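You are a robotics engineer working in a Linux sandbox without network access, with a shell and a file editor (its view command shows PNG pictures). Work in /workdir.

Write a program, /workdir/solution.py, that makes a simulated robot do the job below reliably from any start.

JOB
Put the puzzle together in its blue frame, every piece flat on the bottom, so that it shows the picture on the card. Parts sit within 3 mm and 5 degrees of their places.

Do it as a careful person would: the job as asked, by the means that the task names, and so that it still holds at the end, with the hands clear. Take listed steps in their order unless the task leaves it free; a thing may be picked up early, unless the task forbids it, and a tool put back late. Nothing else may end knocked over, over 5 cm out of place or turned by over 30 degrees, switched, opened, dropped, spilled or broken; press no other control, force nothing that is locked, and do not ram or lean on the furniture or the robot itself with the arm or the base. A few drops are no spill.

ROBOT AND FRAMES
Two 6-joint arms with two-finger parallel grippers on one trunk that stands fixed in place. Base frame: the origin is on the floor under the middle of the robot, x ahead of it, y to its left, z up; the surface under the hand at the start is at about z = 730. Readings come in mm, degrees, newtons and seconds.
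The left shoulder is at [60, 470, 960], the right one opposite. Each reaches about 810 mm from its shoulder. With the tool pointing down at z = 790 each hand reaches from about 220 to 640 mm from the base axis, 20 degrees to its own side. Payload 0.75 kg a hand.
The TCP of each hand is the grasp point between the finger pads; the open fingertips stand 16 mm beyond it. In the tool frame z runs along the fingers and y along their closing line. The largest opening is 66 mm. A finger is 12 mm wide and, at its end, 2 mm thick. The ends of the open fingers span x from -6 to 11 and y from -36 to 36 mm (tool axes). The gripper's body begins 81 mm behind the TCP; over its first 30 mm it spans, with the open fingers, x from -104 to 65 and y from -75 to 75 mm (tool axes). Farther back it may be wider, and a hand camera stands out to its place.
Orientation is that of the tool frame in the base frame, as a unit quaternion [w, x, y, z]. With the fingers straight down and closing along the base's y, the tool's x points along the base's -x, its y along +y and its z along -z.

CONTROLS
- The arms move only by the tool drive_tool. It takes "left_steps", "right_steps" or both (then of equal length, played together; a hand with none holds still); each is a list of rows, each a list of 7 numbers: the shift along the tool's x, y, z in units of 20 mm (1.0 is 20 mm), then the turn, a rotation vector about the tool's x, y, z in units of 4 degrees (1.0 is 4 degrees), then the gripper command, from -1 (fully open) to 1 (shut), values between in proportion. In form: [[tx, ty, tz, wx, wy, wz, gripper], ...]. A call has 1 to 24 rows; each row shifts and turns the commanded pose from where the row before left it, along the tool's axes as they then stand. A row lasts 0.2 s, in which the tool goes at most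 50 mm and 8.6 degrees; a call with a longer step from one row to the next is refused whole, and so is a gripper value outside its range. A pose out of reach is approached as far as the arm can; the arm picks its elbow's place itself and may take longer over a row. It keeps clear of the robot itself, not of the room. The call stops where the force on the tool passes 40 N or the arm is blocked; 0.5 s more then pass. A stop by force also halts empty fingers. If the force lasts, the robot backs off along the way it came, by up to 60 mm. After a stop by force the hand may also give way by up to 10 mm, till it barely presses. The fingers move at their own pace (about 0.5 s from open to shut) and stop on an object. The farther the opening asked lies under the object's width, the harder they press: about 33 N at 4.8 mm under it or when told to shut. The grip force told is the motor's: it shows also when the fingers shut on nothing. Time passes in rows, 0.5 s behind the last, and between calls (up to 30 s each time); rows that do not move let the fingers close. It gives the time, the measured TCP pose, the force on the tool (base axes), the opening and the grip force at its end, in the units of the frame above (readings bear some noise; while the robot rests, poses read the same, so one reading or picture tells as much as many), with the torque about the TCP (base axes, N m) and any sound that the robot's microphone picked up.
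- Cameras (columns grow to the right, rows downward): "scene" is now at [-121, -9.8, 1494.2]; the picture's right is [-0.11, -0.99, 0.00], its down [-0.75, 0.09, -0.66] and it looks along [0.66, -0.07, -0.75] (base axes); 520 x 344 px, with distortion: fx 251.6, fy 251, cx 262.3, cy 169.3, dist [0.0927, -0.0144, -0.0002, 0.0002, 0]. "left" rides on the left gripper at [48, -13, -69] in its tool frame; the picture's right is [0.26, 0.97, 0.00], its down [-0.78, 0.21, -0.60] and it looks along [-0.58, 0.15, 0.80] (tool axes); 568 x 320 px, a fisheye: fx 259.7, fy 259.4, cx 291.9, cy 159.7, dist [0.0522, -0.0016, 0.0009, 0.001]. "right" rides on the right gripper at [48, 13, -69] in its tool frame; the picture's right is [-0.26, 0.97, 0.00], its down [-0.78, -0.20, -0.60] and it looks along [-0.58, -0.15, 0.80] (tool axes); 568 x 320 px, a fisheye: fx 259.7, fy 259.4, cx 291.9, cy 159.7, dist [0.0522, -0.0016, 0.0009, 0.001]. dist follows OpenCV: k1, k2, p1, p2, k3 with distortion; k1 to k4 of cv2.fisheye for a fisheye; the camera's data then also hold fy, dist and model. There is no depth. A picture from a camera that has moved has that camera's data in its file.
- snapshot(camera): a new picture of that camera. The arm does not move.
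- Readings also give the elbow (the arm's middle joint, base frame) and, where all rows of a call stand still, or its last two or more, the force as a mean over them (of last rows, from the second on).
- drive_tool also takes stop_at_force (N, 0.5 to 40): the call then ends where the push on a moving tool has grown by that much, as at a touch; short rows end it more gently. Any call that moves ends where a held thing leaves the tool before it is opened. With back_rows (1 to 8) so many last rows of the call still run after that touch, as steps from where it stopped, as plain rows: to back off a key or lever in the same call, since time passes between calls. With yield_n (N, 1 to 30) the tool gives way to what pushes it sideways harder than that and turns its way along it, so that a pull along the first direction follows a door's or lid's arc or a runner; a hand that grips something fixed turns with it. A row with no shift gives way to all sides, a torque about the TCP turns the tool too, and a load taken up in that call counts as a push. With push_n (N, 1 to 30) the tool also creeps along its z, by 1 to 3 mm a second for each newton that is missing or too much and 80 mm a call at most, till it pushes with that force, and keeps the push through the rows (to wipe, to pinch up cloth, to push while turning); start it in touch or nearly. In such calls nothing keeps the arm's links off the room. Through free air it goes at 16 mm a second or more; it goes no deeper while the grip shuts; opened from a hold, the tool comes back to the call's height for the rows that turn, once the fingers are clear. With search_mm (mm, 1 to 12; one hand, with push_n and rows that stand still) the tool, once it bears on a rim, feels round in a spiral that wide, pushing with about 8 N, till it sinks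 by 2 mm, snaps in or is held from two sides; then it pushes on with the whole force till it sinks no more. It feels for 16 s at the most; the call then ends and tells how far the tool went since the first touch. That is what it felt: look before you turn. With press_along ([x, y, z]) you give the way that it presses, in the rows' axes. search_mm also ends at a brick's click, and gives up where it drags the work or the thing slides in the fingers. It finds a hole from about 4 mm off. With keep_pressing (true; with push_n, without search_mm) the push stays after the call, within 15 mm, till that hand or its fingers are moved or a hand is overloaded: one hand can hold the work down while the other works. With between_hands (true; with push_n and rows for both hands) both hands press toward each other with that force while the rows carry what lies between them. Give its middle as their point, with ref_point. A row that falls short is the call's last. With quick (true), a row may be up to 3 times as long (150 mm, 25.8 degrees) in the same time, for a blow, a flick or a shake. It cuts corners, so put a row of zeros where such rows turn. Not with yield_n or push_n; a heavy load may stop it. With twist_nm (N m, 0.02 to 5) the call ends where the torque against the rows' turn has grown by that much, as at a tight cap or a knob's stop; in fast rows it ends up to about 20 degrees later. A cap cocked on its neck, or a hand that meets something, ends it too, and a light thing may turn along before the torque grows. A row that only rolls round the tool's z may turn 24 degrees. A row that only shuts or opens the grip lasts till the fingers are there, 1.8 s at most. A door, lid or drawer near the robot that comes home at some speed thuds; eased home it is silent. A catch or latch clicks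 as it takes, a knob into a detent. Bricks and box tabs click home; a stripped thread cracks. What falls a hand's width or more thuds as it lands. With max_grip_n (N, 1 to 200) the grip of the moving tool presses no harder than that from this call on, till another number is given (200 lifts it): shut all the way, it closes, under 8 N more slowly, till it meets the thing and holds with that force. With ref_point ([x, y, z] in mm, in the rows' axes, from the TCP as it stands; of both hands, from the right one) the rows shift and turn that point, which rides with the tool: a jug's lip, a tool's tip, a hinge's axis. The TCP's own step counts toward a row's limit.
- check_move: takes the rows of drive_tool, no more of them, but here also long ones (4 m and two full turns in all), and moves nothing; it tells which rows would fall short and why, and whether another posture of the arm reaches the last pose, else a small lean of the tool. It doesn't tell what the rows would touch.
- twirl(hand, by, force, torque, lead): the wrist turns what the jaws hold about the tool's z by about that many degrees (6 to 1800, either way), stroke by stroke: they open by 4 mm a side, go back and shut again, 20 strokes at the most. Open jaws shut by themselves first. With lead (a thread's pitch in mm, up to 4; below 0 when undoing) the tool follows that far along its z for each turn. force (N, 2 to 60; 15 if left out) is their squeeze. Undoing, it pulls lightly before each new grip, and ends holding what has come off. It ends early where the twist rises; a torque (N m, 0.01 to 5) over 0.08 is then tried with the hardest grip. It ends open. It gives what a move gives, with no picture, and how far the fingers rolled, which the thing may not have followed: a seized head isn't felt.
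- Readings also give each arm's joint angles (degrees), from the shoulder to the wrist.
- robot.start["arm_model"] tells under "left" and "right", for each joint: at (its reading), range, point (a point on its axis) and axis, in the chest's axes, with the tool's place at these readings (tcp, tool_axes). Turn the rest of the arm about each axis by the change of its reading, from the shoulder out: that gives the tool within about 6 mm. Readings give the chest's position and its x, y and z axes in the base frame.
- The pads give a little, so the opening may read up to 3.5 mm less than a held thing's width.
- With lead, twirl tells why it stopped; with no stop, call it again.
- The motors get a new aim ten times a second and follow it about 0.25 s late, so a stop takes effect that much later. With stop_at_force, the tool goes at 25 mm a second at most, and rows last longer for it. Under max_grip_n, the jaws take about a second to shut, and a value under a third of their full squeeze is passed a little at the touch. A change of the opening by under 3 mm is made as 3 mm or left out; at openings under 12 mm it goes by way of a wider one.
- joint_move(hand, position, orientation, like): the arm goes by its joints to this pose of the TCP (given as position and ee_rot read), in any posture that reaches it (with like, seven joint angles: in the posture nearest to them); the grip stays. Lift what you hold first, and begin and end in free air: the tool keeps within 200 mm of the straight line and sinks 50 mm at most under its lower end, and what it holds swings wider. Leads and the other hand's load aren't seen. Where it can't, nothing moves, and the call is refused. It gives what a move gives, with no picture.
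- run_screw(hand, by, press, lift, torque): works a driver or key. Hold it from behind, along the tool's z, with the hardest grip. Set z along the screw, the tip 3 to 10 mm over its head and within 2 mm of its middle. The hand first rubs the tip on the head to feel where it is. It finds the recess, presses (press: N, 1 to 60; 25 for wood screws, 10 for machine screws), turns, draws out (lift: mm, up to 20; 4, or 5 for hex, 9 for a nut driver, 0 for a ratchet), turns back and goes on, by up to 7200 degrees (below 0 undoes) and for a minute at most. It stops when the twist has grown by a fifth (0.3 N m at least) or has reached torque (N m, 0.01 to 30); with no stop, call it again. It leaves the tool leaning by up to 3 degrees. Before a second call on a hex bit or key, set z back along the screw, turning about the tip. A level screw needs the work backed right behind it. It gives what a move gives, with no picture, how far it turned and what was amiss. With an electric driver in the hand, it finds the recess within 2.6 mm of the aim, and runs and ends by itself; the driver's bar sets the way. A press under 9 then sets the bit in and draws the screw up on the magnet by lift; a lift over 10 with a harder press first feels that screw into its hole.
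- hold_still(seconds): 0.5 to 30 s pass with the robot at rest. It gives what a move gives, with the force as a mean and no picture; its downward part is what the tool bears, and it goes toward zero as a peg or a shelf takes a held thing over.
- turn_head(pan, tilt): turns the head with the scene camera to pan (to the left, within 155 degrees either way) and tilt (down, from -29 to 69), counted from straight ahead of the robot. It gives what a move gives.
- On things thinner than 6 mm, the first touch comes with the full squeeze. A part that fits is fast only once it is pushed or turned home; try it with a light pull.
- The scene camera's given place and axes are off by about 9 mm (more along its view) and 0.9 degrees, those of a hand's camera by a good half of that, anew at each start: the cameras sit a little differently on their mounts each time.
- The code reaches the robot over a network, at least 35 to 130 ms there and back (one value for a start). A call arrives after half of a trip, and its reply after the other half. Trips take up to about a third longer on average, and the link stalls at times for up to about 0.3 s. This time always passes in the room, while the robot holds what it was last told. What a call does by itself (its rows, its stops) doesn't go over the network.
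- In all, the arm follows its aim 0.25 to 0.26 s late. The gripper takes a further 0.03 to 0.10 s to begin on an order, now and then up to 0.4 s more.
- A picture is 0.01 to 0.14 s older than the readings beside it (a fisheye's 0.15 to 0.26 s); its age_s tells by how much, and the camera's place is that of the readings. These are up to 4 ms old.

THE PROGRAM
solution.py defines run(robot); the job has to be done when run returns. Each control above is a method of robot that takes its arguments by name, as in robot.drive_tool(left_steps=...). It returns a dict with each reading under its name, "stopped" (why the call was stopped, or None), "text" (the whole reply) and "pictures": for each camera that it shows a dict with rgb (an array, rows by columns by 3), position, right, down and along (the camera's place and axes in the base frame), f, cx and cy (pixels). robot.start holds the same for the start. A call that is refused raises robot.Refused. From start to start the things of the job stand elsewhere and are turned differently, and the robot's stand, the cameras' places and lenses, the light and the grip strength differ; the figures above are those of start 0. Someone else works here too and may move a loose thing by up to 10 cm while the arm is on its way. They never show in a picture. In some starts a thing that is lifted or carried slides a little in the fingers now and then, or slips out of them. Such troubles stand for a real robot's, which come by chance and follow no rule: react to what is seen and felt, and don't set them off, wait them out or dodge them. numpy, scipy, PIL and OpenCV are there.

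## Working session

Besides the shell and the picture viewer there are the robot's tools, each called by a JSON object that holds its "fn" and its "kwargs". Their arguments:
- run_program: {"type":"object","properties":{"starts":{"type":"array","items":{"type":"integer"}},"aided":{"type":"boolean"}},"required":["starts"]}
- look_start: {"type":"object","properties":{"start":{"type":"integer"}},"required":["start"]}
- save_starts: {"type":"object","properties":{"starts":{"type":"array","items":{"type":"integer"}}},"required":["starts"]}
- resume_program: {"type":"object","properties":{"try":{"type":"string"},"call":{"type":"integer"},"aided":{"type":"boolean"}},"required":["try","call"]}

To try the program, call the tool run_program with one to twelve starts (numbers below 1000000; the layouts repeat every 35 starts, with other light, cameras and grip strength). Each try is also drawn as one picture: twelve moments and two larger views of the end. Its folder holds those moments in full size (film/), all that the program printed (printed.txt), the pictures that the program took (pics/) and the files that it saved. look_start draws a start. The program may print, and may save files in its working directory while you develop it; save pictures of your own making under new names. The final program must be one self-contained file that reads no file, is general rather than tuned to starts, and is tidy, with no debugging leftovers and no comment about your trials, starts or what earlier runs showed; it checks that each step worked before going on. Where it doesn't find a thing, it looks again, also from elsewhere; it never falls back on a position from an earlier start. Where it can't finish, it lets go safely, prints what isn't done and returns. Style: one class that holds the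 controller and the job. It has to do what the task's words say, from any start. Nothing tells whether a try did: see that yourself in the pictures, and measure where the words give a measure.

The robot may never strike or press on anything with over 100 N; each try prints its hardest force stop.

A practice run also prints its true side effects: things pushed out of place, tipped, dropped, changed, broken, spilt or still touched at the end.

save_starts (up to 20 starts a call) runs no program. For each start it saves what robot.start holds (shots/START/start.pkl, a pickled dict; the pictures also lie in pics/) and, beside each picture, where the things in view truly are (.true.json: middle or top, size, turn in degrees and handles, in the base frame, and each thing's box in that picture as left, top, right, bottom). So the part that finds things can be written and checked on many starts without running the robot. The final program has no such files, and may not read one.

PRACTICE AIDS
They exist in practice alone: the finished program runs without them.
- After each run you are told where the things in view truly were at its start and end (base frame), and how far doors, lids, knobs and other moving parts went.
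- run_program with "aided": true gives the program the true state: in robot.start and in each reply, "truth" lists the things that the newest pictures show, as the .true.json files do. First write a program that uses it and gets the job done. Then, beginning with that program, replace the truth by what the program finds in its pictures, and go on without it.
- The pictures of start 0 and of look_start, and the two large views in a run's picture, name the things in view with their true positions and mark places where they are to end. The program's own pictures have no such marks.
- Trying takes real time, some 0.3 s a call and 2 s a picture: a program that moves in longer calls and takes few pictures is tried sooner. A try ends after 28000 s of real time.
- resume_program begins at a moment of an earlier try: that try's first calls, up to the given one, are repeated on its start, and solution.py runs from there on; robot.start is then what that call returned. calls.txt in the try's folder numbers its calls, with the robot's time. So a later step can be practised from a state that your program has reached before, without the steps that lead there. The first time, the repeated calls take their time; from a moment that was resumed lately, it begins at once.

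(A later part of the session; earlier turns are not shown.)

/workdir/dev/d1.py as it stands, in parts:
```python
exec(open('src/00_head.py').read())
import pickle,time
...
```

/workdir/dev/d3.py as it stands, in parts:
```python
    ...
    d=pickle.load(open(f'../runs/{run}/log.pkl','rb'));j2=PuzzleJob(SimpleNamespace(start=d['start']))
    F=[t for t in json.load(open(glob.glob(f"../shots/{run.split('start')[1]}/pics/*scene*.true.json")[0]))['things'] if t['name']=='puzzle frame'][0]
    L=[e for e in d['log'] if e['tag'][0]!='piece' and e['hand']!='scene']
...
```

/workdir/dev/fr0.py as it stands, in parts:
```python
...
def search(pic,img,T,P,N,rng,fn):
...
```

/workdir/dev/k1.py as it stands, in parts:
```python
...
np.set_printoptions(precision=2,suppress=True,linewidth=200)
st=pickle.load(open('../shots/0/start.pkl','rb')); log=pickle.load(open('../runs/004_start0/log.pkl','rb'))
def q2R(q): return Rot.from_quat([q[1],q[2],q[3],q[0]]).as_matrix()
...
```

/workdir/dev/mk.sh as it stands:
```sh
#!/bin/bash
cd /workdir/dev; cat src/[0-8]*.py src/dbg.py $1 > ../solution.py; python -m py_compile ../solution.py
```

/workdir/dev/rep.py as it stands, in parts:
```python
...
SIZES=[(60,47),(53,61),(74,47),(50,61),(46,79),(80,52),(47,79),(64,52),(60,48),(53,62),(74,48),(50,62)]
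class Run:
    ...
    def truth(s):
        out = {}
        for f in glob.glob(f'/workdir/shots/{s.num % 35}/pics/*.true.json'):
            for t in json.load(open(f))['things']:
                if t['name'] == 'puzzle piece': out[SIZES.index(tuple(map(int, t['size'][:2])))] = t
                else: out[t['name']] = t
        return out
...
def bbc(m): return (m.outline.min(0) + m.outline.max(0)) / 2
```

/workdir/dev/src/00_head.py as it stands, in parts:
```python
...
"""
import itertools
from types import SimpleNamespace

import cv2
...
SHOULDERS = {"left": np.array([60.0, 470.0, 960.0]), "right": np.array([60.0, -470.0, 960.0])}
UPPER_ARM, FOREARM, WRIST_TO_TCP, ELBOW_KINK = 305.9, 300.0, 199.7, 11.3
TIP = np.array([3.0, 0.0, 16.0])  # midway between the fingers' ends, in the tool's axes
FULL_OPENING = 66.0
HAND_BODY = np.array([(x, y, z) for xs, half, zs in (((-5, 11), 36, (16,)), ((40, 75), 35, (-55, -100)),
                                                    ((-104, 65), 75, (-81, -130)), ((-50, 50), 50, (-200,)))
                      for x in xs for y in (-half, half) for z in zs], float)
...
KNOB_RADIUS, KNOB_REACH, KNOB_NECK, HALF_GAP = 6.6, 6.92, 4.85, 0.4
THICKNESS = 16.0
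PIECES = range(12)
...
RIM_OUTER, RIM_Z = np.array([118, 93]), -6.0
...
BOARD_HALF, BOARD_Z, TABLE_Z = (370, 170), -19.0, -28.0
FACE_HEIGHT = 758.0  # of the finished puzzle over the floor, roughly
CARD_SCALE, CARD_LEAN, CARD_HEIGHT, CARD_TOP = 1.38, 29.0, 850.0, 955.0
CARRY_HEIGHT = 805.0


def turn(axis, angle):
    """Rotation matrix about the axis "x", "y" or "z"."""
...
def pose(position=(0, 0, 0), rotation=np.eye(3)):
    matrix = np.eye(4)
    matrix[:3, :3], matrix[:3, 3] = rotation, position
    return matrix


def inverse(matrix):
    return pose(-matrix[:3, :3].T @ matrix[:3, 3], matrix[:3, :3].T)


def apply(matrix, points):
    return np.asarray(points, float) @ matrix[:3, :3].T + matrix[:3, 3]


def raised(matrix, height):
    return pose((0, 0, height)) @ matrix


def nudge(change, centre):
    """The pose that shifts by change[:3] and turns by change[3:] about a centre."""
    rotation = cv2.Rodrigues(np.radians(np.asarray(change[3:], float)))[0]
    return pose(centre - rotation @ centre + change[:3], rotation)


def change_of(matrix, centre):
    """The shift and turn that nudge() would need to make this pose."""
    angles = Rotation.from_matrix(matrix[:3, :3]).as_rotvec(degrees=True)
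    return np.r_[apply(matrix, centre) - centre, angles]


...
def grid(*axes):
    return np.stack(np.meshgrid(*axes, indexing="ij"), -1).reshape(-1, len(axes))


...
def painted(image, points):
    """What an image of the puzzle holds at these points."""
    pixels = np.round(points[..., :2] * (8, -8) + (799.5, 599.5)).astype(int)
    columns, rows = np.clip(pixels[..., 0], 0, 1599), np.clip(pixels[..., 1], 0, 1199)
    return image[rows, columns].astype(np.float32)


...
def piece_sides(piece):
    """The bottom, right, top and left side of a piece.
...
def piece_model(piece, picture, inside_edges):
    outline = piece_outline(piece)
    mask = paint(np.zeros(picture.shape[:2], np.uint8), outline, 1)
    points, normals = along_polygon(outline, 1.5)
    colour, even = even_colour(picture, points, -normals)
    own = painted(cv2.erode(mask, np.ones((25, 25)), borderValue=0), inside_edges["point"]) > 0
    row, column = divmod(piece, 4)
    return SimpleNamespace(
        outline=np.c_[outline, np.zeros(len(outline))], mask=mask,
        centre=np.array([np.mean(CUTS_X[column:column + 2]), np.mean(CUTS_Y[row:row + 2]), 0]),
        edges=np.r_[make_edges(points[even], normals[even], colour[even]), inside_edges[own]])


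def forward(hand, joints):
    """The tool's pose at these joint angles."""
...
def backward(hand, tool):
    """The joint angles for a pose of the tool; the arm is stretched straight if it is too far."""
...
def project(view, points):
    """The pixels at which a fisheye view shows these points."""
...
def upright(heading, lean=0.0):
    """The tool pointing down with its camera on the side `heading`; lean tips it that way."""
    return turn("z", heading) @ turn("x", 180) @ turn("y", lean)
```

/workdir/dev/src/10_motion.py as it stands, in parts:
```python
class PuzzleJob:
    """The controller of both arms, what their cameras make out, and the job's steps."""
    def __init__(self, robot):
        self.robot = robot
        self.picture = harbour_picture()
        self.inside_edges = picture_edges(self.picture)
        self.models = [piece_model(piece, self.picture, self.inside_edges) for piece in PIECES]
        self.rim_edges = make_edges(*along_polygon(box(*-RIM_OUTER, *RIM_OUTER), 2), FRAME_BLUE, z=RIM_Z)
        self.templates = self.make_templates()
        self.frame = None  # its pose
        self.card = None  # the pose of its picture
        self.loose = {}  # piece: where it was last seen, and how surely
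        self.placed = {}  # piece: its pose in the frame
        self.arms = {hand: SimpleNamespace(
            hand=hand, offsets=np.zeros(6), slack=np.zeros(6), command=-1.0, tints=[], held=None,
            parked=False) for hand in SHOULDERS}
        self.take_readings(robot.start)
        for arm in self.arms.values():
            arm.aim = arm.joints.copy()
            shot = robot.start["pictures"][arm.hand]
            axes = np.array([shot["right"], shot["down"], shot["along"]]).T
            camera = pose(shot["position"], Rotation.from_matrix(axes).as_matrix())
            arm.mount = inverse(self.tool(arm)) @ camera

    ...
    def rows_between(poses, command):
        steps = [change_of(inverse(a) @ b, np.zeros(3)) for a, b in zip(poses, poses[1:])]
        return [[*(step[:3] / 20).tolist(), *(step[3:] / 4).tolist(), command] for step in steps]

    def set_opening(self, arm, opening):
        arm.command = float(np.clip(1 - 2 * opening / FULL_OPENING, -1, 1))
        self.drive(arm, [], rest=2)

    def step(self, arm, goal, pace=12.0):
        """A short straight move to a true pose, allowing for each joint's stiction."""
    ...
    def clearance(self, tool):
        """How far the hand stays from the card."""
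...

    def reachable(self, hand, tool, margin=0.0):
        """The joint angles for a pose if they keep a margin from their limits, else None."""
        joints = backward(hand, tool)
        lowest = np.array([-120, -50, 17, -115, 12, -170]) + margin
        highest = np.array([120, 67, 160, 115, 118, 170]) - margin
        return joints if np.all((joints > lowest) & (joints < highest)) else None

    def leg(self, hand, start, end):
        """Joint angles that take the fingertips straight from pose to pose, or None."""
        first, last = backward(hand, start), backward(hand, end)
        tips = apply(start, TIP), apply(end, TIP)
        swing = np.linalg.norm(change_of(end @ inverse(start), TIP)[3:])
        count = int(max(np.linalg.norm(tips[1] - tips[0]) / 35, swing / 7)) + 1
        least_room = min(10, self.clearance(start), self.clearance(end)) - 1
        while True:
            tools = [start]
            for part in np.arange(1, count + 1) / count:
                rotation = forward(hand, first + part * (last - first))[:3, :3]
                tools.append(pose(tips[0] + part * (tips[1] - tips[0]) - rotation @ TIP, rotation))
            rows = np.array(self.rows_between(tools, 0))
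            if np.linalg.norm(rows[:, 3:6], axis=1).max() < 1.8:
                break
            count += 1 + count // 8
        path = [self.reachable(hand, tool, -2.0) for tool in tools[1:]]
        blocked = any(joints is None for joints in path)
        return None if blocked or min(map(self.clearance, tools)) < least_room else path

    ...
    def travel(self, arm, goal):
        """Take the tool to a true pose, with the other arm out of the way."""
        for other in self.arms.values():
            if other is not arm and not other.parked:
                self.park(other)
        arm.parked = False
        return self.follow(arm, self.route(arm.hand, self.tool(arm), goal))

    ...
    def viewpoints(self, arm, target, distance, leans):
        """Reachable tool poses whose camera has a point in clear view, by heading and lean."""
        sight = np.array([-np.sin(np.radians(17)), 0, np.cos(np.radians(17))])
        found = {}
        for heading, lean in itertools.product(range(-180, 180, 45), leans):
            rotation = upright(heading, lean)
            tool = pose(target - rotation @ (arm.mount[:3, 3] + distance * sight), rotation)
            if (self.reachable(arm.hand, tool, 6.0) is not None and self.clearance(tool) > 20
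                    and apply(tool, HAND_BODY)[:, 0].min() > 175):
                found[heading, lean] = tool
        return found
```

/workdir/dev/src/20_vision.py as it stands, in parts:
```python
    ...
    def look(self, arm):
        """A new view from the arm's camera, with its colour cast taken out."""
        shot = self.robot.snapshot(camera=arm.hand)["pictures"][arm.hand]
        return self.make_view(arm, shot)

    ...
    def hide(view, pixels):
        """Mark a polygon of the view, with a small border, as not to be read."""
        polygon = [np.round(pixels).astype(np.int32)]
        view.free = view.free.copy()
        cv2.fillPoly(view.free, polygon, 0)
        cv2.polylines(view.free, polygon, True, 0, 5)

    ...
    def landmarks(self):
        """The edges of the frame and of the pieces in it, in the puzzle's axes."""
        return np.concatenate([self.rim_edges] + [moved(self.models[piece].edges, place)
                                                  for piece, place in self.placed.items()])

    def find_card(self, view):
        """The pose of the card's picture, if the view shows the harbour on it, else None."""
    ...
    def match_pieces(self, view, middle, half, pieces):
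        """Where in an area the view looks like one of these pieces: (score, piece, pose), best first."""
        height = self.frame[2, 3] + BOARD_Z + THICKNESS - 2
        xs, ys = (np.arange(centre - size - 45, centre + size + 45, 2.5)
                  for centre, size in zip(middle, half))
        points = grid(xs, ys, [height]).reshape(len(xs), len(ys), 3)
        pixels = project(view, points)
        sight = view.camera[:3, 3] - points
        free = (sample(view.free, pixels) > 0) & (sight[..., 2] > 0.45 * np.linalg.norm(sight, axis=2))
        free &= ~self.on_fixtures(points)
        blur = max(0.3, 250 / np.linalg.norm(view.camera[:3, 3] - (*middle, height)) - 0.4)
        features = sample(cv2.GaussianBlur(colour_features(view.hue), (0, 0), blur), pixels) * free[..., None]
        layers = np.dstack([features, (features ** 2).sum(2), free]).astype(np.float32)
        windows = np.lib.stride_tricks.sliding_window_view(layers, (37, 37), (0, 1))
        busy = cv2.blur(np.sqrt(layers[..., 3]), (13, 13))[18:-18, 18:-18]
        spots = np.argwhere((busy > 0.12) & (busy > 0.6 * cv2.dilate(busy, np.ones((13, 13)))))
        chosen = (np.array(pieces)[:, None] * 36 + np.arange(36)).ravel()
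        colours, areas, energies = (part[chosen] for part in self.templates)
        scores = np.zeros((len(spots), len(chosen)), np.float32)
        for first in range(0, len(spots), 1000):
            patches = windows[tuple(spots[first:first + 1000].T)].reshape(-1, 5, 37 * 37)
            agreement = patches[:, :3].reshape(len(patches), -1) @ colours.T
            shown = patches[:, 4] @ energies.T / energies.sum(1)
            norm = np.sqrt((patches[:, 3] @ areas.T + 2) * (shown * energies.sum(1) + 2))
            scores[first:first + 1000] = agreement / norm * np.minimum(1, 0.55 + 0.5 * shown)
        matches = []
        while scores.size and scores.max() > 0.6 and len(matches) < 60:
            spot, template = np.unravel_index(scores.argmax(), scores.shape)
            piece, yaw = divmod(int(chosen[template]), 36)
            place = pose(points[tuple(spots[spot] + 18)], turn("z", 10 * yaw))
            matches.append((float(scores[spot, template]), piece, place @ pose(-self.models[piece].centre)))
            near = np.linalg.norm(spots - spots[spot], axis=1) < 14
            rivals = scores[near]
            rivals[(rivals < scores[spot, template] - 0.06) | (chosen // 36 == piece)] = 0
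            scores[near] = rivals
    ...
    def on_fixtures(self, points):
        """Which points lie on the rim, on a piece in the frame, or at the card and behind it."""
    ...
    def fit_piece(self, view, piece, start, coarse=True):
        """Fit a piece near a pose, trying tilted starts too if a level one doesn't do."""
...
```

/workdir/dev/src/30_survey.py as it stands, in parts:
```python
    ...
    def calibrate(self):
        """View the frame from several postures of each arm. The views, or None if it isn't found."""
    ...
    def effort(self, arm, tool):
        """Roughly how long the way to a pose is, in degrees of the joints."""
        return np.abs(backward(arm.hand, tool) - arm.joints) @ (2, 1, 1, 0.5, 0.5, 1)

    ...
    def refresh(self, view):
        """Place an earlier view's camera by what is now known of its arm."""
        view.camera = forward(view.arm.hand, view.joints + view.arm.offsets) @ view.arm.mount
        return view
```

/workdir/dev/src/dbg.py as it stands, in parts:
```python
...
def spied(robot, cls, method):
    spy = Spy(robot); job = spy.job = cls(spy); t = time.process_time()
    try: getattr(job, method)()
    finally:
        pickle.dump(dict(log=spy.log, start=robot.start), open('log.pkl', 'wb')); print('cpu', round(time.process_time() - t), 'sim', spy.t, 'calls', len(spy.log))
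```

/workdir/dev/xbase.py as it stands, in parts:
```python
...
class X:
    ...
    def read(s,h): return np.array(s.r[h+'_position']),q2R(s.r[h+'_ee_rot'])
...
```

```bash
cd /workdir/dev; python - <<'EOF'
s=open('src/20_vision.py').read()
s=s.replace("""        free &= ~self.on_fixtures(points)
""","""        overhang = points + sight * (PLATFORM_TOP - height) / max(sight[0, 0, 2], 100)
        free &= (overhang[..., 0] > PLATFORM_FRONT) & (points[..., 0] > PLATFORM_FRONT)
        free &= ~self.on_fixtures(points)
""")
s=s.replace("scores.max() > 0.6 and len(matches) < 60","scores.max() > 0.66 and len(matches) < 30")
open('src/20_vision.py','w').write(s)
s=open('src/00_head.py').read()
s=s.replace("CARRY_HEIGHT = 805.0\n","CARRY_HEIGHT = 800.0\nORDER = (8, 9, 10, 11, 4, 5, 6, 7, 0, 1, 2, 3)\n")
s=s.replace("FULL_OPENING = 66.0\n","FULL_OPENING = 66.0\nPLATFORM_FRONT, PLATFORM_TOP = 160.0, 845.0  # the deck that carries the arms\n")
s+='''

def piece_grips(piece, depth):
    """Ways to pinch a piece by the top of two flat sides, beside its knobs and sockets."""
    sides, grips = piece_sides(piece), []
    for first in (0, 1):
        (across, far, joint), (_, near, other) = sides[first], sides[first + 2]
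        along, end, start = sides[first + 1][0], sides[first + 1][1], -sides[first - 1][1]
        joints = [each for each in (joint, other) if each]
        knobs = any(kind > 0 for _, kind, _ in joints)
        offsets = np.arange(0, (end - start) / 2 - 5, 0.5)
        for direction in (1, -1):
            clear = [offset for offset in offsets * direction
                     if all(abs((start + end) / 2 + offset - along @ point) >= (17.5 if knobs else 11)
                            for point, _, _ in joints)]
            if not clear:
                continue
            spot = across * (far - near) / 2 + along * ((start + end) / 2 + clear[0])
            for facing, lean in itertools.product((along, -along), (-15, 0, 10, 18, 25, 31)):
                rotation = upright(np.degrees(np.arctan2(facing[1], facing[0])), lean)
                tip = np.r_[spot, 5 * abs(np.sin(np.radians(lean))) - depth]
                cost = (abs(clear[0]) / 10 + 2 * knobs + (clear[0] * facing @ along < 0) * 0.3
                        + (abs(lean - 7) / 18) ** 2 + 2 * (lean < 0))
                grips.append(SimpleNamespace(tool=pose(tip - rotation @ TIP, rotation), facing=facing,
                                             width=far + near - 2 * HALF_GAP, cost=cost))
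    return grips
'''
open('src/00_head.py','w').write(s)
s=open('src/30_survey.py').read()
s+='''
    def centre_of(self, piece):
        return apply(self.loose[piece].pose, self.models[piece].centre)

    def note_pieces(self, view, middle, half):
        """Enter the loose pieces that a view shows in an area. The fits, by piece."""
        wanted = [piece for piece in PIECES if piece not in self.placed
                  and not any(arm.held and arm.held.piece == piece for arm in self.arms.values())]
        found = []
        for score, piece, start in self.match_pieces(view, middle, half, wanted) if wanted else ():
            fit = self.fit_piece(view, piece, start, coarse=score > 0.75)
            if fit.support > 0.35:
                found.append((score + 0.3 * fit.support, piece, fit))
        fits = {}
        for quality, piece, fit in sorted(found, key=lambda each: -each[0]):
            centre = apply(fit.pose, self.models[piece].centre)
            rivals = [other for other in self.loose
                      if (other == piece) != (np.linalg.norm(self.centre_of(other) - centre) < 30)]
            if piece in fits or quality < 0.9 or any(
                    other in fits or self.loose[other].quality > quality for other in rivals):
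                continue
            for other in rivals:
                del self.loose[other]
            fits[piece], doubt = fit, fit.doubt[:3].max() + fit.doubt[3:].max()
            known = self.loose.get(piece)
            if known is None or doubt < known.doubt:
                self.loose[piece] = SimpleNamespace(pose=fit.pose, quality=quality, doubt=doubt)
            self.loose[piece].quality = max(quality, known.quality if known else 0)
        return fits

    def view_spot(self, target, distance, variant=0):
        """Look at a point with the nearer arm that can; variants look from other sides."""
        for arm in sorted(self.arms.values(), key=lambda arm: np.linalg.norm(SHOULDERS[arm.hand] - target)):
            spots = self.viewpoints(arm, target, distance, (0, 15, 30, 45))
            ranked = sorted(spots, key=lambda key: self.effort(arm, spots[key]) + 5 * abs(key[1] - 15))
            if ranked and self.travel(arm, spots[ranked[3 * variant % len(ranked)]]):
                return self.look(arm)
        return None

    def survey(self, wanted):
        """Look over the table, from new sides each round, till these pieces are surely found."""
        def missing():
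            return [piece for piece in wanted if piece not in self.placed
                    and (piece not in self.loose or self.loose[piece].quality < (1.0, 0.9)[variant > 0])]

        stations = [(-290, -130), (-350, 0), (-290, 140), (0, 160), (290, 140), (350, 0), (290, -130),
                    (0, -130)]
        if self.arms["left"].parked:
            stations.reverse()
        for variant in range(3):
            for x, y in stations:
                if not missing():
                    return
                target = apply(self.frame, (x, y, 0))
                target[0] = max(target[0], 250)
                view = self.view_spot(target, 300, variant)
                if view:
                    self.note_pieces(view, self.frame[:2, 3], (300, 500))
            stations.reverse()
'''
open('src/30_survey.py','w').write(s)
EOF
cat > src/40_plan.py <<'EOF'

    # ---- Planning a piece's way ----

    def strain(self, hand, tool):
        """The cost of working at a pose; infinite if it is out of reach or too near something."""
        joints = self.reachable(hand, tool, 3.0)
        if joints is None:
            return np.inf
        body = apply(tool, HAND_BODY)[4:]
        room = min(self.clearance(tool), self.clearance(raised(tool, 40)))
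        deck = np.maximum(body[:, 0] - PLATFORM_FRONT, body[:, 2] - PLATFORM_TOP - 15).min()
        if room < 12 or deck < -12 or body[:, 2].min() < FACE_HEIGHT + 12:
            return np.inf
        return (max(joints[1] - 54, 0) / 7 + max(abs(joints[5]) - 150, 0) / 15
                + max(25 - joints[4], 0) / 8 + max(40 - room, 0) / 15 + max(30 - deck, 0) / 12)

    def finger_room(self, piece, tool, width):
        """The cost of the fingers coming down near other loose pieces."""
        fingers = apply(tool, grid((-5, 3, 11), np.outer((-1, 1), (width / 2 + 2, width / 2 + 9)).ravel(), [16]))
        room = np.inf
        for other, known in self.loose.items():
            if other != piece and np.linalg.norm(self.centre_of(other) - tool[:3, 3]) < 110:
                outline = apply(known.pose, self.models[other].outline)[:, :2].astype(np.float32)
                room = min(room, *(-cv2.pointPolygonTest(outline, point, True)
                                   for point in fingers[:, :2].tolist()))
        return 0 if room > 6 else min((6 - room) / 2, 8)

    def options(self, piece, place, choices, loose=True):
        """Of these (cost, arm, grip), those that work with the piece at a pose, cheapest first."""
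        rated = []
        for cost, arm, grip in choices:
            tool = place @ grip.tool
            cost += self.strain(arm.hand, tool)
            if cost < np.inf:
                rated.append((cost + (self.finger_room(piece, tool, grip.width) if loose else 0), arm, grip))
        return sorted(rated, key=lambda each: each[0])

    def choices(self, piece, grips):
        return [(grip.cost + 3 * self.failures.count((piece, arm.hand, id(grip))), arm, grip)
                for arm in self.arms.values() for grip in grips]

    def allowed(self, arm, tool):
        """Near the robot's own body, ask it whether the hand may go there with some room to spare."""
        if apply(tool, HAND_BODY)[:, 0].min() > PLATFORM_FRONT + 110:
            return True
        goal = backward(arm.hand, tool) - arm.offsets
        high = backward(arm.hand, pose((90, 0, 150)) @ tool)
        poses = [forward(arm.hand, arm.aim + part * (high - arm.aim)) for part in np.linspace(0, 1, 7)]
        poses += [pose(shift) @ forward(arm.hand, goal) for shift in ((0, 0, 55), (-5, 0, 20), (-5, 0, -6))]
        reply = self.robot.check_move(**{f"{arm.hand}_steps": self.rows_between(poses, arm.command)})
        return not re.search(r"short: row (\d+, )*[789]\b", reply["text"])

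    def resting_places(self, piece):
        """Free flat spots on the board, or in the empty part of the frame, to put a piece down."""
        spots = []
        for x, y in grid(np.arange(-320, 321, 16), np.arange(-120, 121, 15)):
            if abs(x) < 48 + 1 and abs(y) < 23:
                spot = np.array([x, y, 0.0])
                if any(np.linalg.norm(self.models[other].outline - spot, axis=1).min() < 55
                       or painted(self.models[other].mask, spot) for other in self.placed):
                    continue
            elif np.linalg.norm(np.maximum(np.abs((x, y)) - RIM_OUTER, 0)) > 64:
                spot = np.array([x, y, BOARD_Z + THICKNESS])
            else:
                continue
            spot = apply(self.frame, spot)
            if all(np.linalg.norm(apply(known.pose, self.models[other].outline) - spot, axis=1).min() > 56
                   for other, known in self.loose.items() if other != piece):
                spots.append(spot)
        return spots

    def plan(self, piece):
        """(arm, grip, resting pose) for the piece's next move; no resting pose means into the frame."""
        model, now = self.models[piece], self.loose[piece].pose
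        behind = [normal for normal, _, joint in piece_sides(piece) if joint and joint[2] in self.placed]
        finishes = self.options(piece, self.frame, [
            (cost + 0.7 * (not any(normal @ grip.facing > 0.5 for normal in behind)), arm, grip)
            for cost, arm, grip in self.choices(piece, model.shallow_grips)], loose=False)
        if not finishes:
            return None
        plans = [(cost, arm, grip, None) for cost, arm, grip in self.options(piece, now, finishes)]
        if not plans or plans[0][0] > finishes[0][0] + DETOUR_COST:
            starts = self.options(piece, now, self.choices(piece, model.deep_grips))
            starts = [(cost / 2, arm, grip) for cost, arm, grip in starts
                      if self.allowed(arm, now @ grip.tool)] if False else starts
            hands = [SHOULDERS[each[1].hand] for each in starts[:1] + finishes[:1]]
            spots = sorted(self.resting_places(piece), key=lambda spot: max(
                abs(np.linalg.norm((spot - shoulder)[:2]) - 430) for shoulder in hands) + max(320 - spot[0], 0))
            for spot, yaw in itertools.product(spots[:12], range(0, 360, 30)):
                rest = pose(spot, turn("z", yaw)) @ pose(-model.centre)
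                seconds = self.options(piece, rest, finishes[:16], loose=False)
                for cost, arm, grip in self.options(piece, rest, starts[:24], loose=False)[:4] if seconds else ():
                    plans.append((seconds[0][0] + DETOUR_COST + (cost - starts[0][0]) / 2, arm, grip, rest))
        refused = []
        for _, arm, grip, rest in sorted(plans, key=lambda each: each[0]):
            if (arm.hand, id(grip)) in refused:
                continue
            if not self.allowed(arm, now @ grip.tool):
                refused.append((arm.hand, id(grip)))
            elif self.allowed(arm, (self.frame if rest is None else rest) @ grip.tool):
                return arm, grip, rest
        return None
EOF
python - <<'EOF'
import re
s=open('/workdir/dev/src/40_plan.py').read()
s=s.replace("""            starts = [(cost / 2, arm, grip) for cost, arm, grip in starts
                      if self.allowed(arm, now @ grip.tool)] if False else starts
""","").replace("abs(x) < 48 + 1","abs(x) < 49")
open('/workdir/dev/src/40_plan.py','w').write(s)
s=open('/workdir/dev/src/00_head.py').read()
s=s.replace("import itertools\n","import itertools\nimport re\n").replace("ORDER = (","DETOUR_COST = 2.5  # of putting a piece down to grip it anew, in the planner's measure\nORDER = (")
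s=s.replace("mask=mask,\n","mask=mask,\n        shallow_grips=piece_grips(piece, 6.0), deep_grips=piece_grips(piece, 9.0),\n")
open('/workdir/dev/src/00_head.py','w').write(s)
s=open('/workdir/dev/src/10_motion.py').read()
s=s.replace("        self.arms = {hand","        self.failures = []  # grips that didn't work\n        self.arms = {hand")
open('/workdir/dev/src/10_motion.py','w').write(s)
EOF
cat > p1.py <<'EOF'
exec(open('rep.py').read())
def truth(n):
    out={}
    for f in glob.glob(f'/workdir/shots/{n}/pics/*.true.json'):
        for t in json.load(open(f))['things']:
            if t['name']=='puzzle piece': out[SIZES.index(tuple(map(int,t['size'][:2])))]=t
            else: out[t['name']]=t
    return out
j=None;tot=0
for n in range(35):
    tr=truth(n)
    if j is None: j=PuzzleJob(SimpleNamespace(start=pickle.load(open('../shots/0/start.pkl','rb'))));j.allowed=lambda a,t:True
    j.frame=pose((*tr['puzzle frame']['centre'][:2],758),turn('z',-90));c=tr.get('harbour picture card')
    j.card=pose((*c['centre'][:2],851),turn('z',c['yaw'])@turn('x',61)) if c else pose((j.frame[0,3]+320,j.frame[1,3],851),turn('z',-90)@turn('x',61))
    j.placed={};j.loose={i:SimpleNamespace(pose=pose(np.add(tr[i]['centre'],(0,0,8)),turn('z',tr[i]['yaw']))@pose(-bbc(j.models[i]))) for i in PIECES if i in tr}
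    out=[];t=time.time()
    for i in ORDER:
        if i not in j.loose: j.placed[i]=np.eye(4);continue
        s=''
        for k in range(3):
            p=j.plan(i)
            if p is None: s+=f'FAIL{i}@{j.centre_of(i)[:2].round()}';break
            arm,g,rest=p;s+=arm.hand[0]+str(int(round(np.degrees(np.arccos(-g.tool[2,2])))))+('k' if abs(g.facing[(sum(divmod(i,4)))%2])<.5 else '')
            if rest is None: break
            j.loose[i].pose=rest;tot+=1;s+='>'
        out.append(s);del j.loose[i];j.placed[i]=np.eye(4)
    print(n,j.frame[:2,3].astype(int),' '.join(out),f'{time.time()-t:.0f}s')
print(tot)
EOF
python p1.py
```

```text
0 [ 430 -225] r10 r10 FAIL10@[499. 127.] r10 r10 r10 r10 r18 l10>r10 r25>r10 l31>r10 r10 1s
1 [ 330 -125] r0 r31 r31 r10 l10 r10 r10 r18>r10 l18 l18>r18 l25>r10 r18 1s
2 [ 380 -175] r10 r0 l10>r18 r10 r10 r10 r10 r10 l10>r10 l25>r10 l10>r10 l18>r10 2s
3 [ 430 -225] r10 r0 r25 r10 r10 r10 r10 r10 r18 l10>r10 l25k>r10 r10 1s
4 [ 330 -275] r10 r18>r10 r25>r10 r18>r10 r10 r10 r10 r0 r10 r0 l10>r0 r10 1s
5 [ 480 -125] r18 r10 FAIL10@[566. 182.] r0 l10>r18 r0 r10 r18 l18 l0>r18 l10>r18 l15k>r18 1s
6 [ 380 -175] r10 r10 FAIL10@[531. 172.] r10 r0 r10 r10 r10 l10>r10 l10>r10 l10>r10 r18>r10 2s
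7 [ 430 -175] r15>r10 r10 l18>r18 r10 r0 r10 r10 r10 l25 l25k>r10 l10>r10 l10>r10 1s
8 [ 380 -175] r10 r10 l25>r10 r10 r0 r10 r10 r10 l10>r10 r31k>r10 l10>r10 l10>r10 2s
9 [ 430 -225] r10 r10 FAIL10@[628.  80.] r10 r10 r10 r10 r10 l10>r10 r25 l10>r10 l0>r10 1s
10 [ 380 -275] r10 r10 l31>r10 r10 r10 r10 r10 r10 r0 r0 l10>r10 l10>r0 1s
11 [ 380 -175] r10 r10 l0>r25 r10 r0 r10 r10 r10 l10>r10 r25>r10 l10>r10 r10 1s
12 [430 -75] r18 r10 l18>r25 r0 FAIL4@[574.   5.] r18 r10 r0 l0 l18k l25 l10>r18 1s
13 [380 -75] r18 r10 l25>r10 r10 r31>r10 r10 r10 r0 l10 l10k l18 l10>r18 1sTraceback (most recent call last):
  File "/workdir/dev/p1.py", line 13, in <module>
    j.frame=pose((*tr['puzzle frame']['centre'][:2],758),turn('z',-90));c=tr.get('harbour picture card')
                   ~~^^^^^^^^^^^^^^^^
KeyError: 'puzzle frame'
```

```bash
cd /workdir/dev; python - <<'EOF'
import pickle
st=pickle.load(open('../shots/0/start.pkl','rb'))
m=st['arm_model']['right']
print([(k,[j['range'] for j in v]) if isinstance(v,list) and isinstance(v[0],dict) else k for k,v in m.items()])
EOF
python - <<'EOF'
s=open('/workdir/dev/src/10_motion.py').read()
s=s.replace("""        joints = backward(hand, tool)
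        lowest = np.array([-120, -50, 17, -115, 12, -170]) + margin
        highest = np.array([120, 67, 160, 115, 118, 170]) - margin
        return joints if np.all((joints > lowest) & (joints < highest)) else None
""","""        joints = backward(hand, tool)
        room = np.r_[joints - JOINT_RANGES[0], JOINT_RANGES[1] - joints + self.arms[hand].offsets]
        return joints if room.min() > margin else None
""").replace("self.reachable(hand, tool, -2.0)","self.reachable(hand, tool, 1.0)").replace("def reachable(self, hand, tool, margin=0.0)","def reachable(self, hand, tool, margin)").replace("tool, 6.0) is not None","tool, 8.0) is not None")
open('/workdir/dev/src/10_motion.py','w').write(s)
s=open('/workdir/dev/src/00_head.py').read()
s=s.replace("TIP = np","JOINT_RANGES = np.array([(-120, -50, 14, -115, 9, -171), (120, 70, 160, 115, 118, 171)])\nTIP = np").replace("(-15, 0, 10, 18, 25, 31)","(-15, 0, 10, 18, 25, 31, 36)")
open('/workdir/dev/src/00_head.py','w').write(s)
s=open('/workdir/dev/src/40_plan.py').read()
s=s.replace("""        if room < 12 or deck < -12 or body[:, 2].min() < FACE_HEIGHT + 12:
            return np.inf
""","""        if room < 12 or deck < -12 or self.scrapes(body):
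            return np.inf
""")
s=s.replace("""    def finger_room(""",'''    def scrapes(self, body):
        """Whether the lowest edge of a leaning hand's body comes too near what lies under it."""
        ends = body[np.argsort(body[:, 2])[:2]]
        if ends[0, 2] > FACE_HEIGHT + 18:
            return False
        edge = np.linspace(*ends, 7)
        local = apply(inverse(self.frame), edge)
        tops = np.where((np.abs(local[:, :2]) - RIM_OUTER).max(1) < 25, 0, BOARD_Z) + self.frame[2, 3]
        for piece, known in self.loose.items():
            near = np.linalg.norm((edge - self.centre_of(piece))[:, :2], axis=1) < 65
            tops[near] = np.maximum(tops[near], apply(known.pose, self.models[piece].outline)[:, 2].max())
        return (edge[:, 2] - tops).min() < 8

    def finger_room(''')
s=s.replace("outline) - spot, axis=1).min() > 56","outline) - spot, axis=1).min() > 52")
s+='''
    def next_move(self):
        """The piece to move next and its plan, or None.

        Pieces go in from the far left corner on, so that each meets two neighbours at most.
        """
        def out_of_turn(piece):
            return sum(joint[2] not in self.placed for _, _, joint in piece_sides(piece)[2:] if joint)

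        for piece in sorted((piece for piece in ORDER if piece in self.loose), key=out_of_turn):
            plan = self.plan(piece)
            if plan:
                return piece, plan
        return None
'''
open('/workdir/dev/src/40_plan.py','w').write(s)
s=open('/workdir/dev/p1.py').read()
s=s.replace("    tr=truth(n)\n","    tr=truth(n)\n    tr.setdefault('puzzle frame',tr.get('cream project board'))\n    if tr['puzzle frame'] is None: print(n,'no frame');continue\n")
i=s.index("    for i in ORDER:");k=s.index("    print(n,j.frame")
s=s[:i]+"""    for i in PIECES:
        if i not in j.loose: j.placed[i]=np.eye(4);out.append(f'({i}?)')
    for k in range(30):
        if not j.loose: break
        p=j.next_move()
        if p is None: out.append(f'FAIL{[(i,j.centre_of(i)[:2].round().tolist()) for i in j.loose]}');break
        i,(arm,g,rest)=p;out.append(f'{i}'+arm.hand[0]+str(int(round(np.degrees(np.arccos(-g.tool[2,2])))))+('k' if abs(g.facing[(sum(divmod(i,4)))%2])<.5 else '')+('>' if rest is not None else ''))
        if rest is None: del j.loose[i];j.placed[i]=np.eye(4)
        else: j.loose[i].pose=rest;tot+=1
"""+s[k:]
open('/workdir/dev/p1.py','w').write(s)
EOF
python p1.py | awk '{o=$0; gsub(/r10 /,"r ",o); print o}' | cut -c1-170
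```

```text
['at', 'range', 'point', 'axis', 'slides', 'tcp', 'tool_axes']
0 [ 430 -225] 8r 9r 10l10> 10r 11r 4r 5r 6r 7r18 0l10> 0r 1r25> 1r 2l31> 2r 3r 1s
1 [ 330 -125] 8r0 9r31 10l31> 10r 11r 4l10 5r 6r 7r18> 7r 0l18 1l10> 1r 2l25> 2r 3r18 1s
2 [ 380 -175] 8r 9r0 10l10> 10r 11r 4r 5r 6r 7r 0l10> 0r 1l31> 1r 2l10> 2r 3l18> 3r 2s
3 [ 430 -225] 8r 9r0 10r25 11r 4r 5r 6r 7r 0r18 1l10> 1r 2l31> 2r 3r 1s
4 [ 330 -275] 8r 9r18> 9r 10r25> 10r 11r18> 11r 4r 5r 6r 7r0 0r 1r0 2l10> 2r0 3r 2s
5 [ 480 -125] 8r18 9r 4l10> 10l10> 10r31 11r0 4r18 5r0 6r 7r18 0l18 1l0> 1r18 2l10> 2r18 3l15k> 3r18 1s
6 [ 380 -175] 8r 9r 4r0 10l0> 10r 11r 5r 6r 7r 0l10> 0r 1l10> 1r 2l10> 2r 3r18> 3r 2s
7 [ 430 -175] 8r15> 8r 9r 10l18> 10r18 11r 4r0 5r 6r 7r 0l25 1l18k> 1r 2l10> 2r 3l10> 3r 2s
8 [ 380 -175] 8r 9r 10l25> 10r 11r 4r0 5r 6r 7r 0l10> 0r 1l31> 1r 2l10> 2r 3l10> 3r 2s
9 [ 430 -225] 8r 9r 10l31> 10r 11r 4r 5r 6r 7r 0r 1r18 2l10> 2r 3l0> 3r 1s
10 [ 380 -275] 8r 9r 10l31> 10r 11r 4r 5r 6r 7r 0r0 1r0 2l10> 2r 3l10> 3r0 1s
11 [ 380 -175] 8r 9r 10l0> 10r25 11r 4r0 5r 6r 7r 0l10> 0r 1r25> 1r 2l10> 2r 3r 1s
12 [430 -75] 8r18 9r 10l18> 10r25 11r0 4l31> 4l18 5r18 6r 7r0 0l0 1l18k 2l25 3l10> 3r18 1s
13 [380 -75] 8r18 9r 10l31> 10r 11r 4r31> 4l10 5r 6r 7r0 0l10 1l0 2l18 3l10> 3r18 1s
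14 no frame
15 [ 430 -225] 8r 9r0 10l10> 10r18 11r 4r 5r0 6r 7r 0l10> 0r 1l36> 1r 2l10> 2r 3r 1s
16 [ 430 -125] 8r18> 8r18 9r 4l25 10l0k> 10r18 11r 5r 6r 7r 0l10> 0r18 1l36> 1r 2l10> 2r18 3l10> 3r 2s
17 [330 -75] 8r 9r 10l18> 10r 11r18 4l10 5r 6r 7r 0l10 1l0 2l18 3l10> 3r18 0s
18 [ 380 -125] 8r 9r18 10l10> 10r18 11r 4l10> 4r 5r 6r 7r0 0l0 1l10> 1r18 2l10> 2r 3l18> 3r18 2s
19 [380 -75] 8r18 9r0 10l25> 10r 11r18 4l10 5r 6r 7r18k> 7r 0l0 1l18> 1l18 2l18 3l10> 3r18 1s
20 [ 380 -125] 8r 9r 4l10 10l10> 10r 11r 5r 6r 7r 0l0 1l18> 1r18 2l18> 2r 3l10> 3r18 2s
21 [ 430 -175] 8r 9r0 4r0 5r 0l10> 0r 1l10> 1r 11r0 6r 7r 2l18> 2r 3l10> 3r FAIL[(10, [630.0, 90.0])] 4s
22 [ 330 -225] 8r 9r18 10l10> 10r 11r 4r 5r 6r 7r 0l25 1l18> 1r0 2l10> 2r0 3r18 1s
23 [ 380 -125] 8r 9r0 10l10> 10r18 11r 4l18 5r 6r0 7r18k> 7r 0l10 1l10> 1r18 2l18> 2r 3l10> 3r18 2s
24 [ 380 -225] 8r 9r 10l10> 10r 11r 4r 5r 6r 7r 0r0 1r25> 1r 2l10> 2r 3r0 1s
25 [ 380 -225] 8r 9r 10l25> 10r18 11r 4r 5r 6r 7r 0r0 1l10> 1r 2r0 3l18> 3r0 1s
26 [ 380 -275] 8r 9r0 10l10> 10r 11r 4r 5r 6r 7r 0r0 1r15> 1r 2l10> 2r 3r 1s
27 [480 -75] 8r31 9r31 4l18 10l10> 10r25 11r 5r 6r18 7r25> 7r 0l10 1l31 2l10> 2r25 3l10> 3r25 1s
28 [ 380 -175] 8r0 9r 4r0 10l0> 10r 11r18 5r0 6r 7r 0l10> 0r 1l18k> 1r 2l10> 2r 3l10> 3r 2s
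29 [430 -75] 8r18 9r 10l36> 10r 11r0 4l18 5r 6r0 7r25k> 7r 0l10 1l18 2l18 3l25k> 3r18 1s
30 [ 330 -125] 8r0 9r25 10l10> 10r25 11r31> 11r 4l18> 4l10 5r 6r18 7r 0l31> 0l0 1l0> 1r18 2l31 3r0 2s
31 [ 430 -175] 8r 9r 10l18> 10r36 11r 4r0 5r 6r 7r 0r18 1r25> 1r 2l10> 2r 3r 1s
32 [ 430 -125] 8r18 9r0 10l10> 10r25 11r 4l25 5r0 6r 7r 0l10 1l18> 1r 2l10> 2r18 3l18> 3r 1s
33 no frame
34 [ 430 -225] 8r 9r 10r25> 10r 11r 4r 5r 6r 7r 0l10> 0r 1r25 2l10> 2r 3l36> 3r 1s
129
```

```bash
cd /workdir/dev; cat > src/50_hands.py <<'EOF'

    # ---- Picking up ----

    def sight_piece(self, arm, piece, search):
        """Fit a loose piece in a new view, searching round its last place if asked. The fit, or None."""
        view, known = self.look(arm), self.loose[piece]
        centre = self.centre_of(piece)
        fit = self.fit_piece(view, piece, known.pose, coarse=False)
        if search or fit.support < 0.55:
            known.quality = 0
            fit = self.note_pieces(view, centre[:2], (140, 140)).get(piece, fit)
        if fit.support < 0.5:
            self.loose.pop(piece, None)
            return None
        self.loose[piece] = SimpleNamespace(pose=fit.pose, quality=1.0 + 0.3 * fit.support, doubt=0.0)
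        return fit

    def pick(self, arm, piece, grip):
        """Take a piece by a planned grip and lift it. False, with an empty hand, if that failed."""
        expected, centre = self.loose[piece].pose, self.models[piece].centre
        self.set_opening(arm, min(grip.width + 13, FULL_OPENING))
        if not self.travel(arm, raised(expected @ grip.tool, 50)):
            return self.give_up(arm, piece, grip)
        fit = self.sight_piece(arm, piece, search=True)
        if not fit:
            return False
        change = change_of(inverse(expected) @ fit.pose, centre)
        if (np.linalg.norm(change[:3]) > 25 or np.linalg.norm(change[3:]) > 12
                or self.reachable(arm.hand, fit.pose @ grip.tool, 1.5) is None):
            return False
        height = 15.0
        for _ in range(8):
            if not self.step(arm, fit.pose @ pose((0, 0, height)) @ grip.tool):
                return self.give_up(arm, piece, grip)
            fit = self.sight_piece(arm, piece, search=False)
            if not fit:
                self.rise(arm, 50)
                return False
            miss = change_of(inverse(fit.pose) @ self.tool(arm) @ inverse(grip.tool), apply(grip.tool, TIP))
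            along, across = abs(miss[:2] @ grip.facing), abs(miss[1::-1] @ grip.facing)
            self.note("pick", height, miss, fit.support)
            if height == 0 and along < 1.5 and across < 2.0 and -0.8 < miss[2] < 0.7:
                break
            if along < 3 and across < 3.5:
                height = 0.0
        else:
            return self.give_up(arm, piece, grip)
        self.set_opening(arm, grip.width - 7)
        arm.held = SimpleNamespace(piece=piece, width=grip.width, pose=inverse(self.tool(arm)) @ fit.pose)
        self.note("shut", arm.opening, grip.width)
        if abs(arm.opening - grip.width + 1) < 3.2:
            self.rise(arm, 45)
            if self.sight_held(arm, self.look(arm)):
                del self.loose[piece]
                return True
        return self.give_up(arm, piece, grip)

    def give_up(self, arm, piece, grip):
        """Let go, get clear, and remember that this grip didn't work."""
        self.failures.append((piece, arm.hand, id(grip)))
        arm.held = None
        self.set_opening(arm, FULL_OPENING)
        self.rise(arm, 45)
        return False

    def rise(self, arm, height):
        tool = self.tool(arm)
        return self.step(arm, raised(tool, min(height, max(830 - tool[2, 3], 0))), pace=15)

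    def sight_held(self, arm, view):
        """Update how the piece lies in the fingers and mask it in the view. False if it is gone."""
        held, model = arm.held, self.models[arm.held.piece]
        if arm.opening < held.width - 4.5:
            return False
        start = self.tool(arm) @ held.pose
        fit = self.fit(view, model.edges, start, (1, 1, 1, 2, 2, 1), (4, 2, 2))
        if fit.support < 0.65:
            fit = max(fit, self.fit_piece(view, held.piece, start), key=lambda each: each.support)
        self.note("held", change_of(inverse(start) @ fit.pose, model.centre), fit.support)
        if fit.support < 0.4:
            return False
        held.pose = inverse(self.tool(arm)) @ fit.pose
        prism = apply(fit.pose, np.r_[model.outline, model.outline - (0, 0, THICKNESS)])
        pixels = project(view, prism).reshape(2, -1, 2)
        for part in np.linspace(0, 1, 7):
            self.hide(view, pixels[0] + part * (pixels[1] - pixels[0]))
        return True

    # ---- Putting in ----

    def sight_puzzle(self, view, near):
        """Update the frame's pose and the pieces in it from a close view. False if it isn't seen."""
        freedom, reaches = ((0.6, 0.6, 0.6, 0.2, 0.2, 0.2), (3, 2, 2)) if near else (
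            (4, 4, 3, 0.8, 0.8, 1), (14, 9, 5, 3, 2))
        fit = self.fit(view, self.landmarks(), self.frame, freedom, reaches)
        if near and fit.support < 0.4:
            return self.sight_puzzle(view, False)
        self.note("frame", change_of(inverse(self.frame) @ fit.pose, np.zeros(3)), fit.support, fit.count)
        if fit.support < 0.3:
            return False
        self.frame = fit.pose
        for piece, place in self.placed.items():
            own = self.fit(view, self.models[piece].edges, self.frame @ place,
                           (0.5, 0.5, 0.02, 0.02, 0.02, 0.6), (3, 2))
            if own.count > 20:
                x, y, _, _, _, yaw = change_of(inverse(self.frame) @ own.pose, self.models[piece].centre)
                self.placed[piece] = nudge((x, y, 0, 0, 0, yaw), self.models[piece].centre)
        return True

    def contacts(self, piece):
        """Where a piece must clear the rim or a neighbour: points, directions, and how far these
        stand out of their places along those directions."""
        sides, rows = piece_sides(piece), []
        for index, (normal, distance, joint) in enumerate(sides):
            if joint and joint[2] not in self.placed:
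                continue
            place = self.placed[joint[2]] if joint else np.eye(4)
            spots = [(normal * distance + sides[other][0] * sides[other][1], normal)
                     for other in (index - 1, index - 3)]
            if joint:
                head = joint[0] + joint[1] * KNOB_REACH * normal
                spots += [(head, normal), (head, normal[::-1]), (head, normal[::-1])]
            for point, direction in spots:
                point, direction = np.r_[point, 0], np.r_[direction, 0]
                rows.append((point, direction, (apply(place, point) - point) @ direction, bool(joint)))
        return [np.array(column) for column in zip(*rows)] if rows else None

    def seat(self, piece, rim_weight):
        """The pose in the frame that leaves the piece most room on all sides."""
        centre, contacts = self.models[piece].centre, self.contacts(piece)
        if not contacts:
            return np.eye(4)
        points, directions, shifts, joints = contacts
        slopes = np.c_[directions[:, :2], np.radians(np.cross(points - centre, directions)[:, 2])]
        weights = np.where(joints, 1.0, rim_weight)
        x, y, yaw = np.linalg.solve(slopes.T @ (slopes * weights[:, None]) + 0.3 * np.eye(3),
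                                    slopes.T @ (shifts * weights))
        return nudge((x, y, 0, 0, 0, yaw), centre)

    def held_in_frame(self, arm):
        return inverse(self.frame) @ self.tool(arm) @ arm.held.pose

    def steer(self, arm, seat, height, pace=6.0):
        """Step the held piece to a height over a pose in the frame, and look. False if it is lost."""
        self.step(arm, self.frame @ raised(seat, height) @ inverse(arm.held.pose), pace)
        view = self.look(arm)
        return self.sight_held(arm, view) and self.sight_puzzle(view, near=True)

    def misfit(self, arm, seat):
        """How far the held piece's underside is off a pose sideways, and its least and most height."""
        outline = self.models[arm.held.piece].outline - (0, 0, THICKNESS)
        offsets = apply(self.held_in_frame(arm), outline) - apply(seat, outline)
        self.note("misfit", change_of(inverse(seat) @ self.held_in_frame(arm), self.models[arm.held.piece].centre - (0, 0, THICKNESS)))
        return np.linalg.norm(offsets[:, :2], axis=1).max(), offsets[:, 2].min(), offsets[:, 2].max()

    def insert(self, arm):
        """Lower the held piece into its place as far as the fingers allow. False if that failed."""
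        piece = arm.held.piece
        if not self.travel(arm, self.frame @ pose((0, 0, 42)) @ inverse(arm.held.pose)):
            return False
        view = self.look(arm)
        if not (self.sight_held(arm, view) and self.sight_puzzle(view, near=False)):
            return False
        crowded = any(joint and joint[2] in self.placed for _, _, joint in piece_sides(piece))
        entry = THICKNESS + (0 if crowded else RIM_Z)
        if not self.steer(arm, self.seat(piece, 0.3), entry + 7, pace=12):
            return False
        for _ in range(6):
            for attempt in range(8):
                if not self.steer(arm, self.seat(piece, 0.3), entry + 2.5):
                    return False
                aside, lowest, highest = self.misfit(arm, self.seat(piece, 0.3))
                if aside < 0.45 + 0.04 * attempt and highest < entry + 5:
                    break
            if not self.steer(arm, self.seat(piece, 0.3), entry - 3):
                return False
            aside, lowest, highest = self.misfit(arm, self.seat(piece, 0.3))
            self.note("ENTER", aside, lowest - entry, highest - entry)
            if highest < entry - 0.8:
                break
        else:
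            return False
        for _ in range(4):
            ends = apply(inverse(arm.held.pose), grid((-2, 8), (-25, 25), [16]))
            floor = 0.8 - ends[:, 2].min()
            if not self.steer(arm, np.eye(4), floor):
                return False
            aside, lowest, highest = self.misfit(arm, np.eye(4))
            self.note("LOWER", aside, lowest, highest, floor)
            if highest < floor + 1.2 and aside < 1.0:
                break
        return True

    def release(self, arm):
        """Open the fingers a little, rise, and note where the piece now lies."""
        held, arm.held = arm.held, None
        self.loose[held.piece] = SimpleNamespace(pose=self.tool(arm) @ held.pose, quality=0.0, doubt=9.0)
        self.set_opening(arm, min(held.width + 9, FULL_OPENING))
        self.rise(arm, 35)

    def put_down(self, arm, rest):
        """Set the held piece down at a resting pose. False if it was lost on the way."""
        if not self.travel(arm, raised(rest, 35) @ inverse(arm.held.pose)):
            return False
        if not self.sight_held(arm, self.look(arm)):
            return False
        for height in (5.0, 0.0):
            self.step(arm, raised(rest, height) @ inverse(arm.held.pose))
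        return True

    def note(self, *values):
        print(self.robot.t, *[round(float(v), 2) if isinstance(v, (float, np.floating)) else v for v in values])
EOF
cat > e2.py <<'EOF'
class T(PuzzleJob):
    def go(s):
        views = s.calibrate()
        for v in views:
            s.refresh(v)
            if s.card is None: s.card = s.find_card(v)
        for v in views: s.note_pieces(v, s.frame[:2, 3], (300, 500))
        s.survey(PIECES)
        print('frame', s.frame[:3, 3], 'card', s.card is not None, {i: round(k.quality, 2) for i, k in s.loose.items()})
        for k in range(N):
            p = s.next_move()
            if not p: break
            piece, (arm, grip, rest) = p
            s.robot.tag = f'pick{piece}'
            print('== piece', piece, arm.hand, grip.facing, np.degrees(np.arccos(-grip.tool[2, 2])).round(), rest is not None, 'call', len(s.robot.log))
            if not s.pick(arm, piece, grip): continue
            s.robot.tag = f'put{piece}'
            ok = s.insert(arm) if rest is None else s.put_down(arm, rest)
            s.release(arm)
            if rest is None:
                v = s.look(arm); s.sight_puzzle(v, False)
                f = s.fit_piece(v, piece, s.frame)
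                c = change_of(inverse(s.frame) @ f.pose, s.models[piece].centre); print('RESULT', ok, c, f.support)
                if abs(c[2]) > 3: break
                del s.loose[piece]; s.placed[piece] = nudge(c * (1, 1, 0, 0, 0, 1), s.models[piece].centre)
N = 2
def run(robot): spied(robot, T, 'go')
EOF
./mk.sh e2.py
```

```text
(no output)
```

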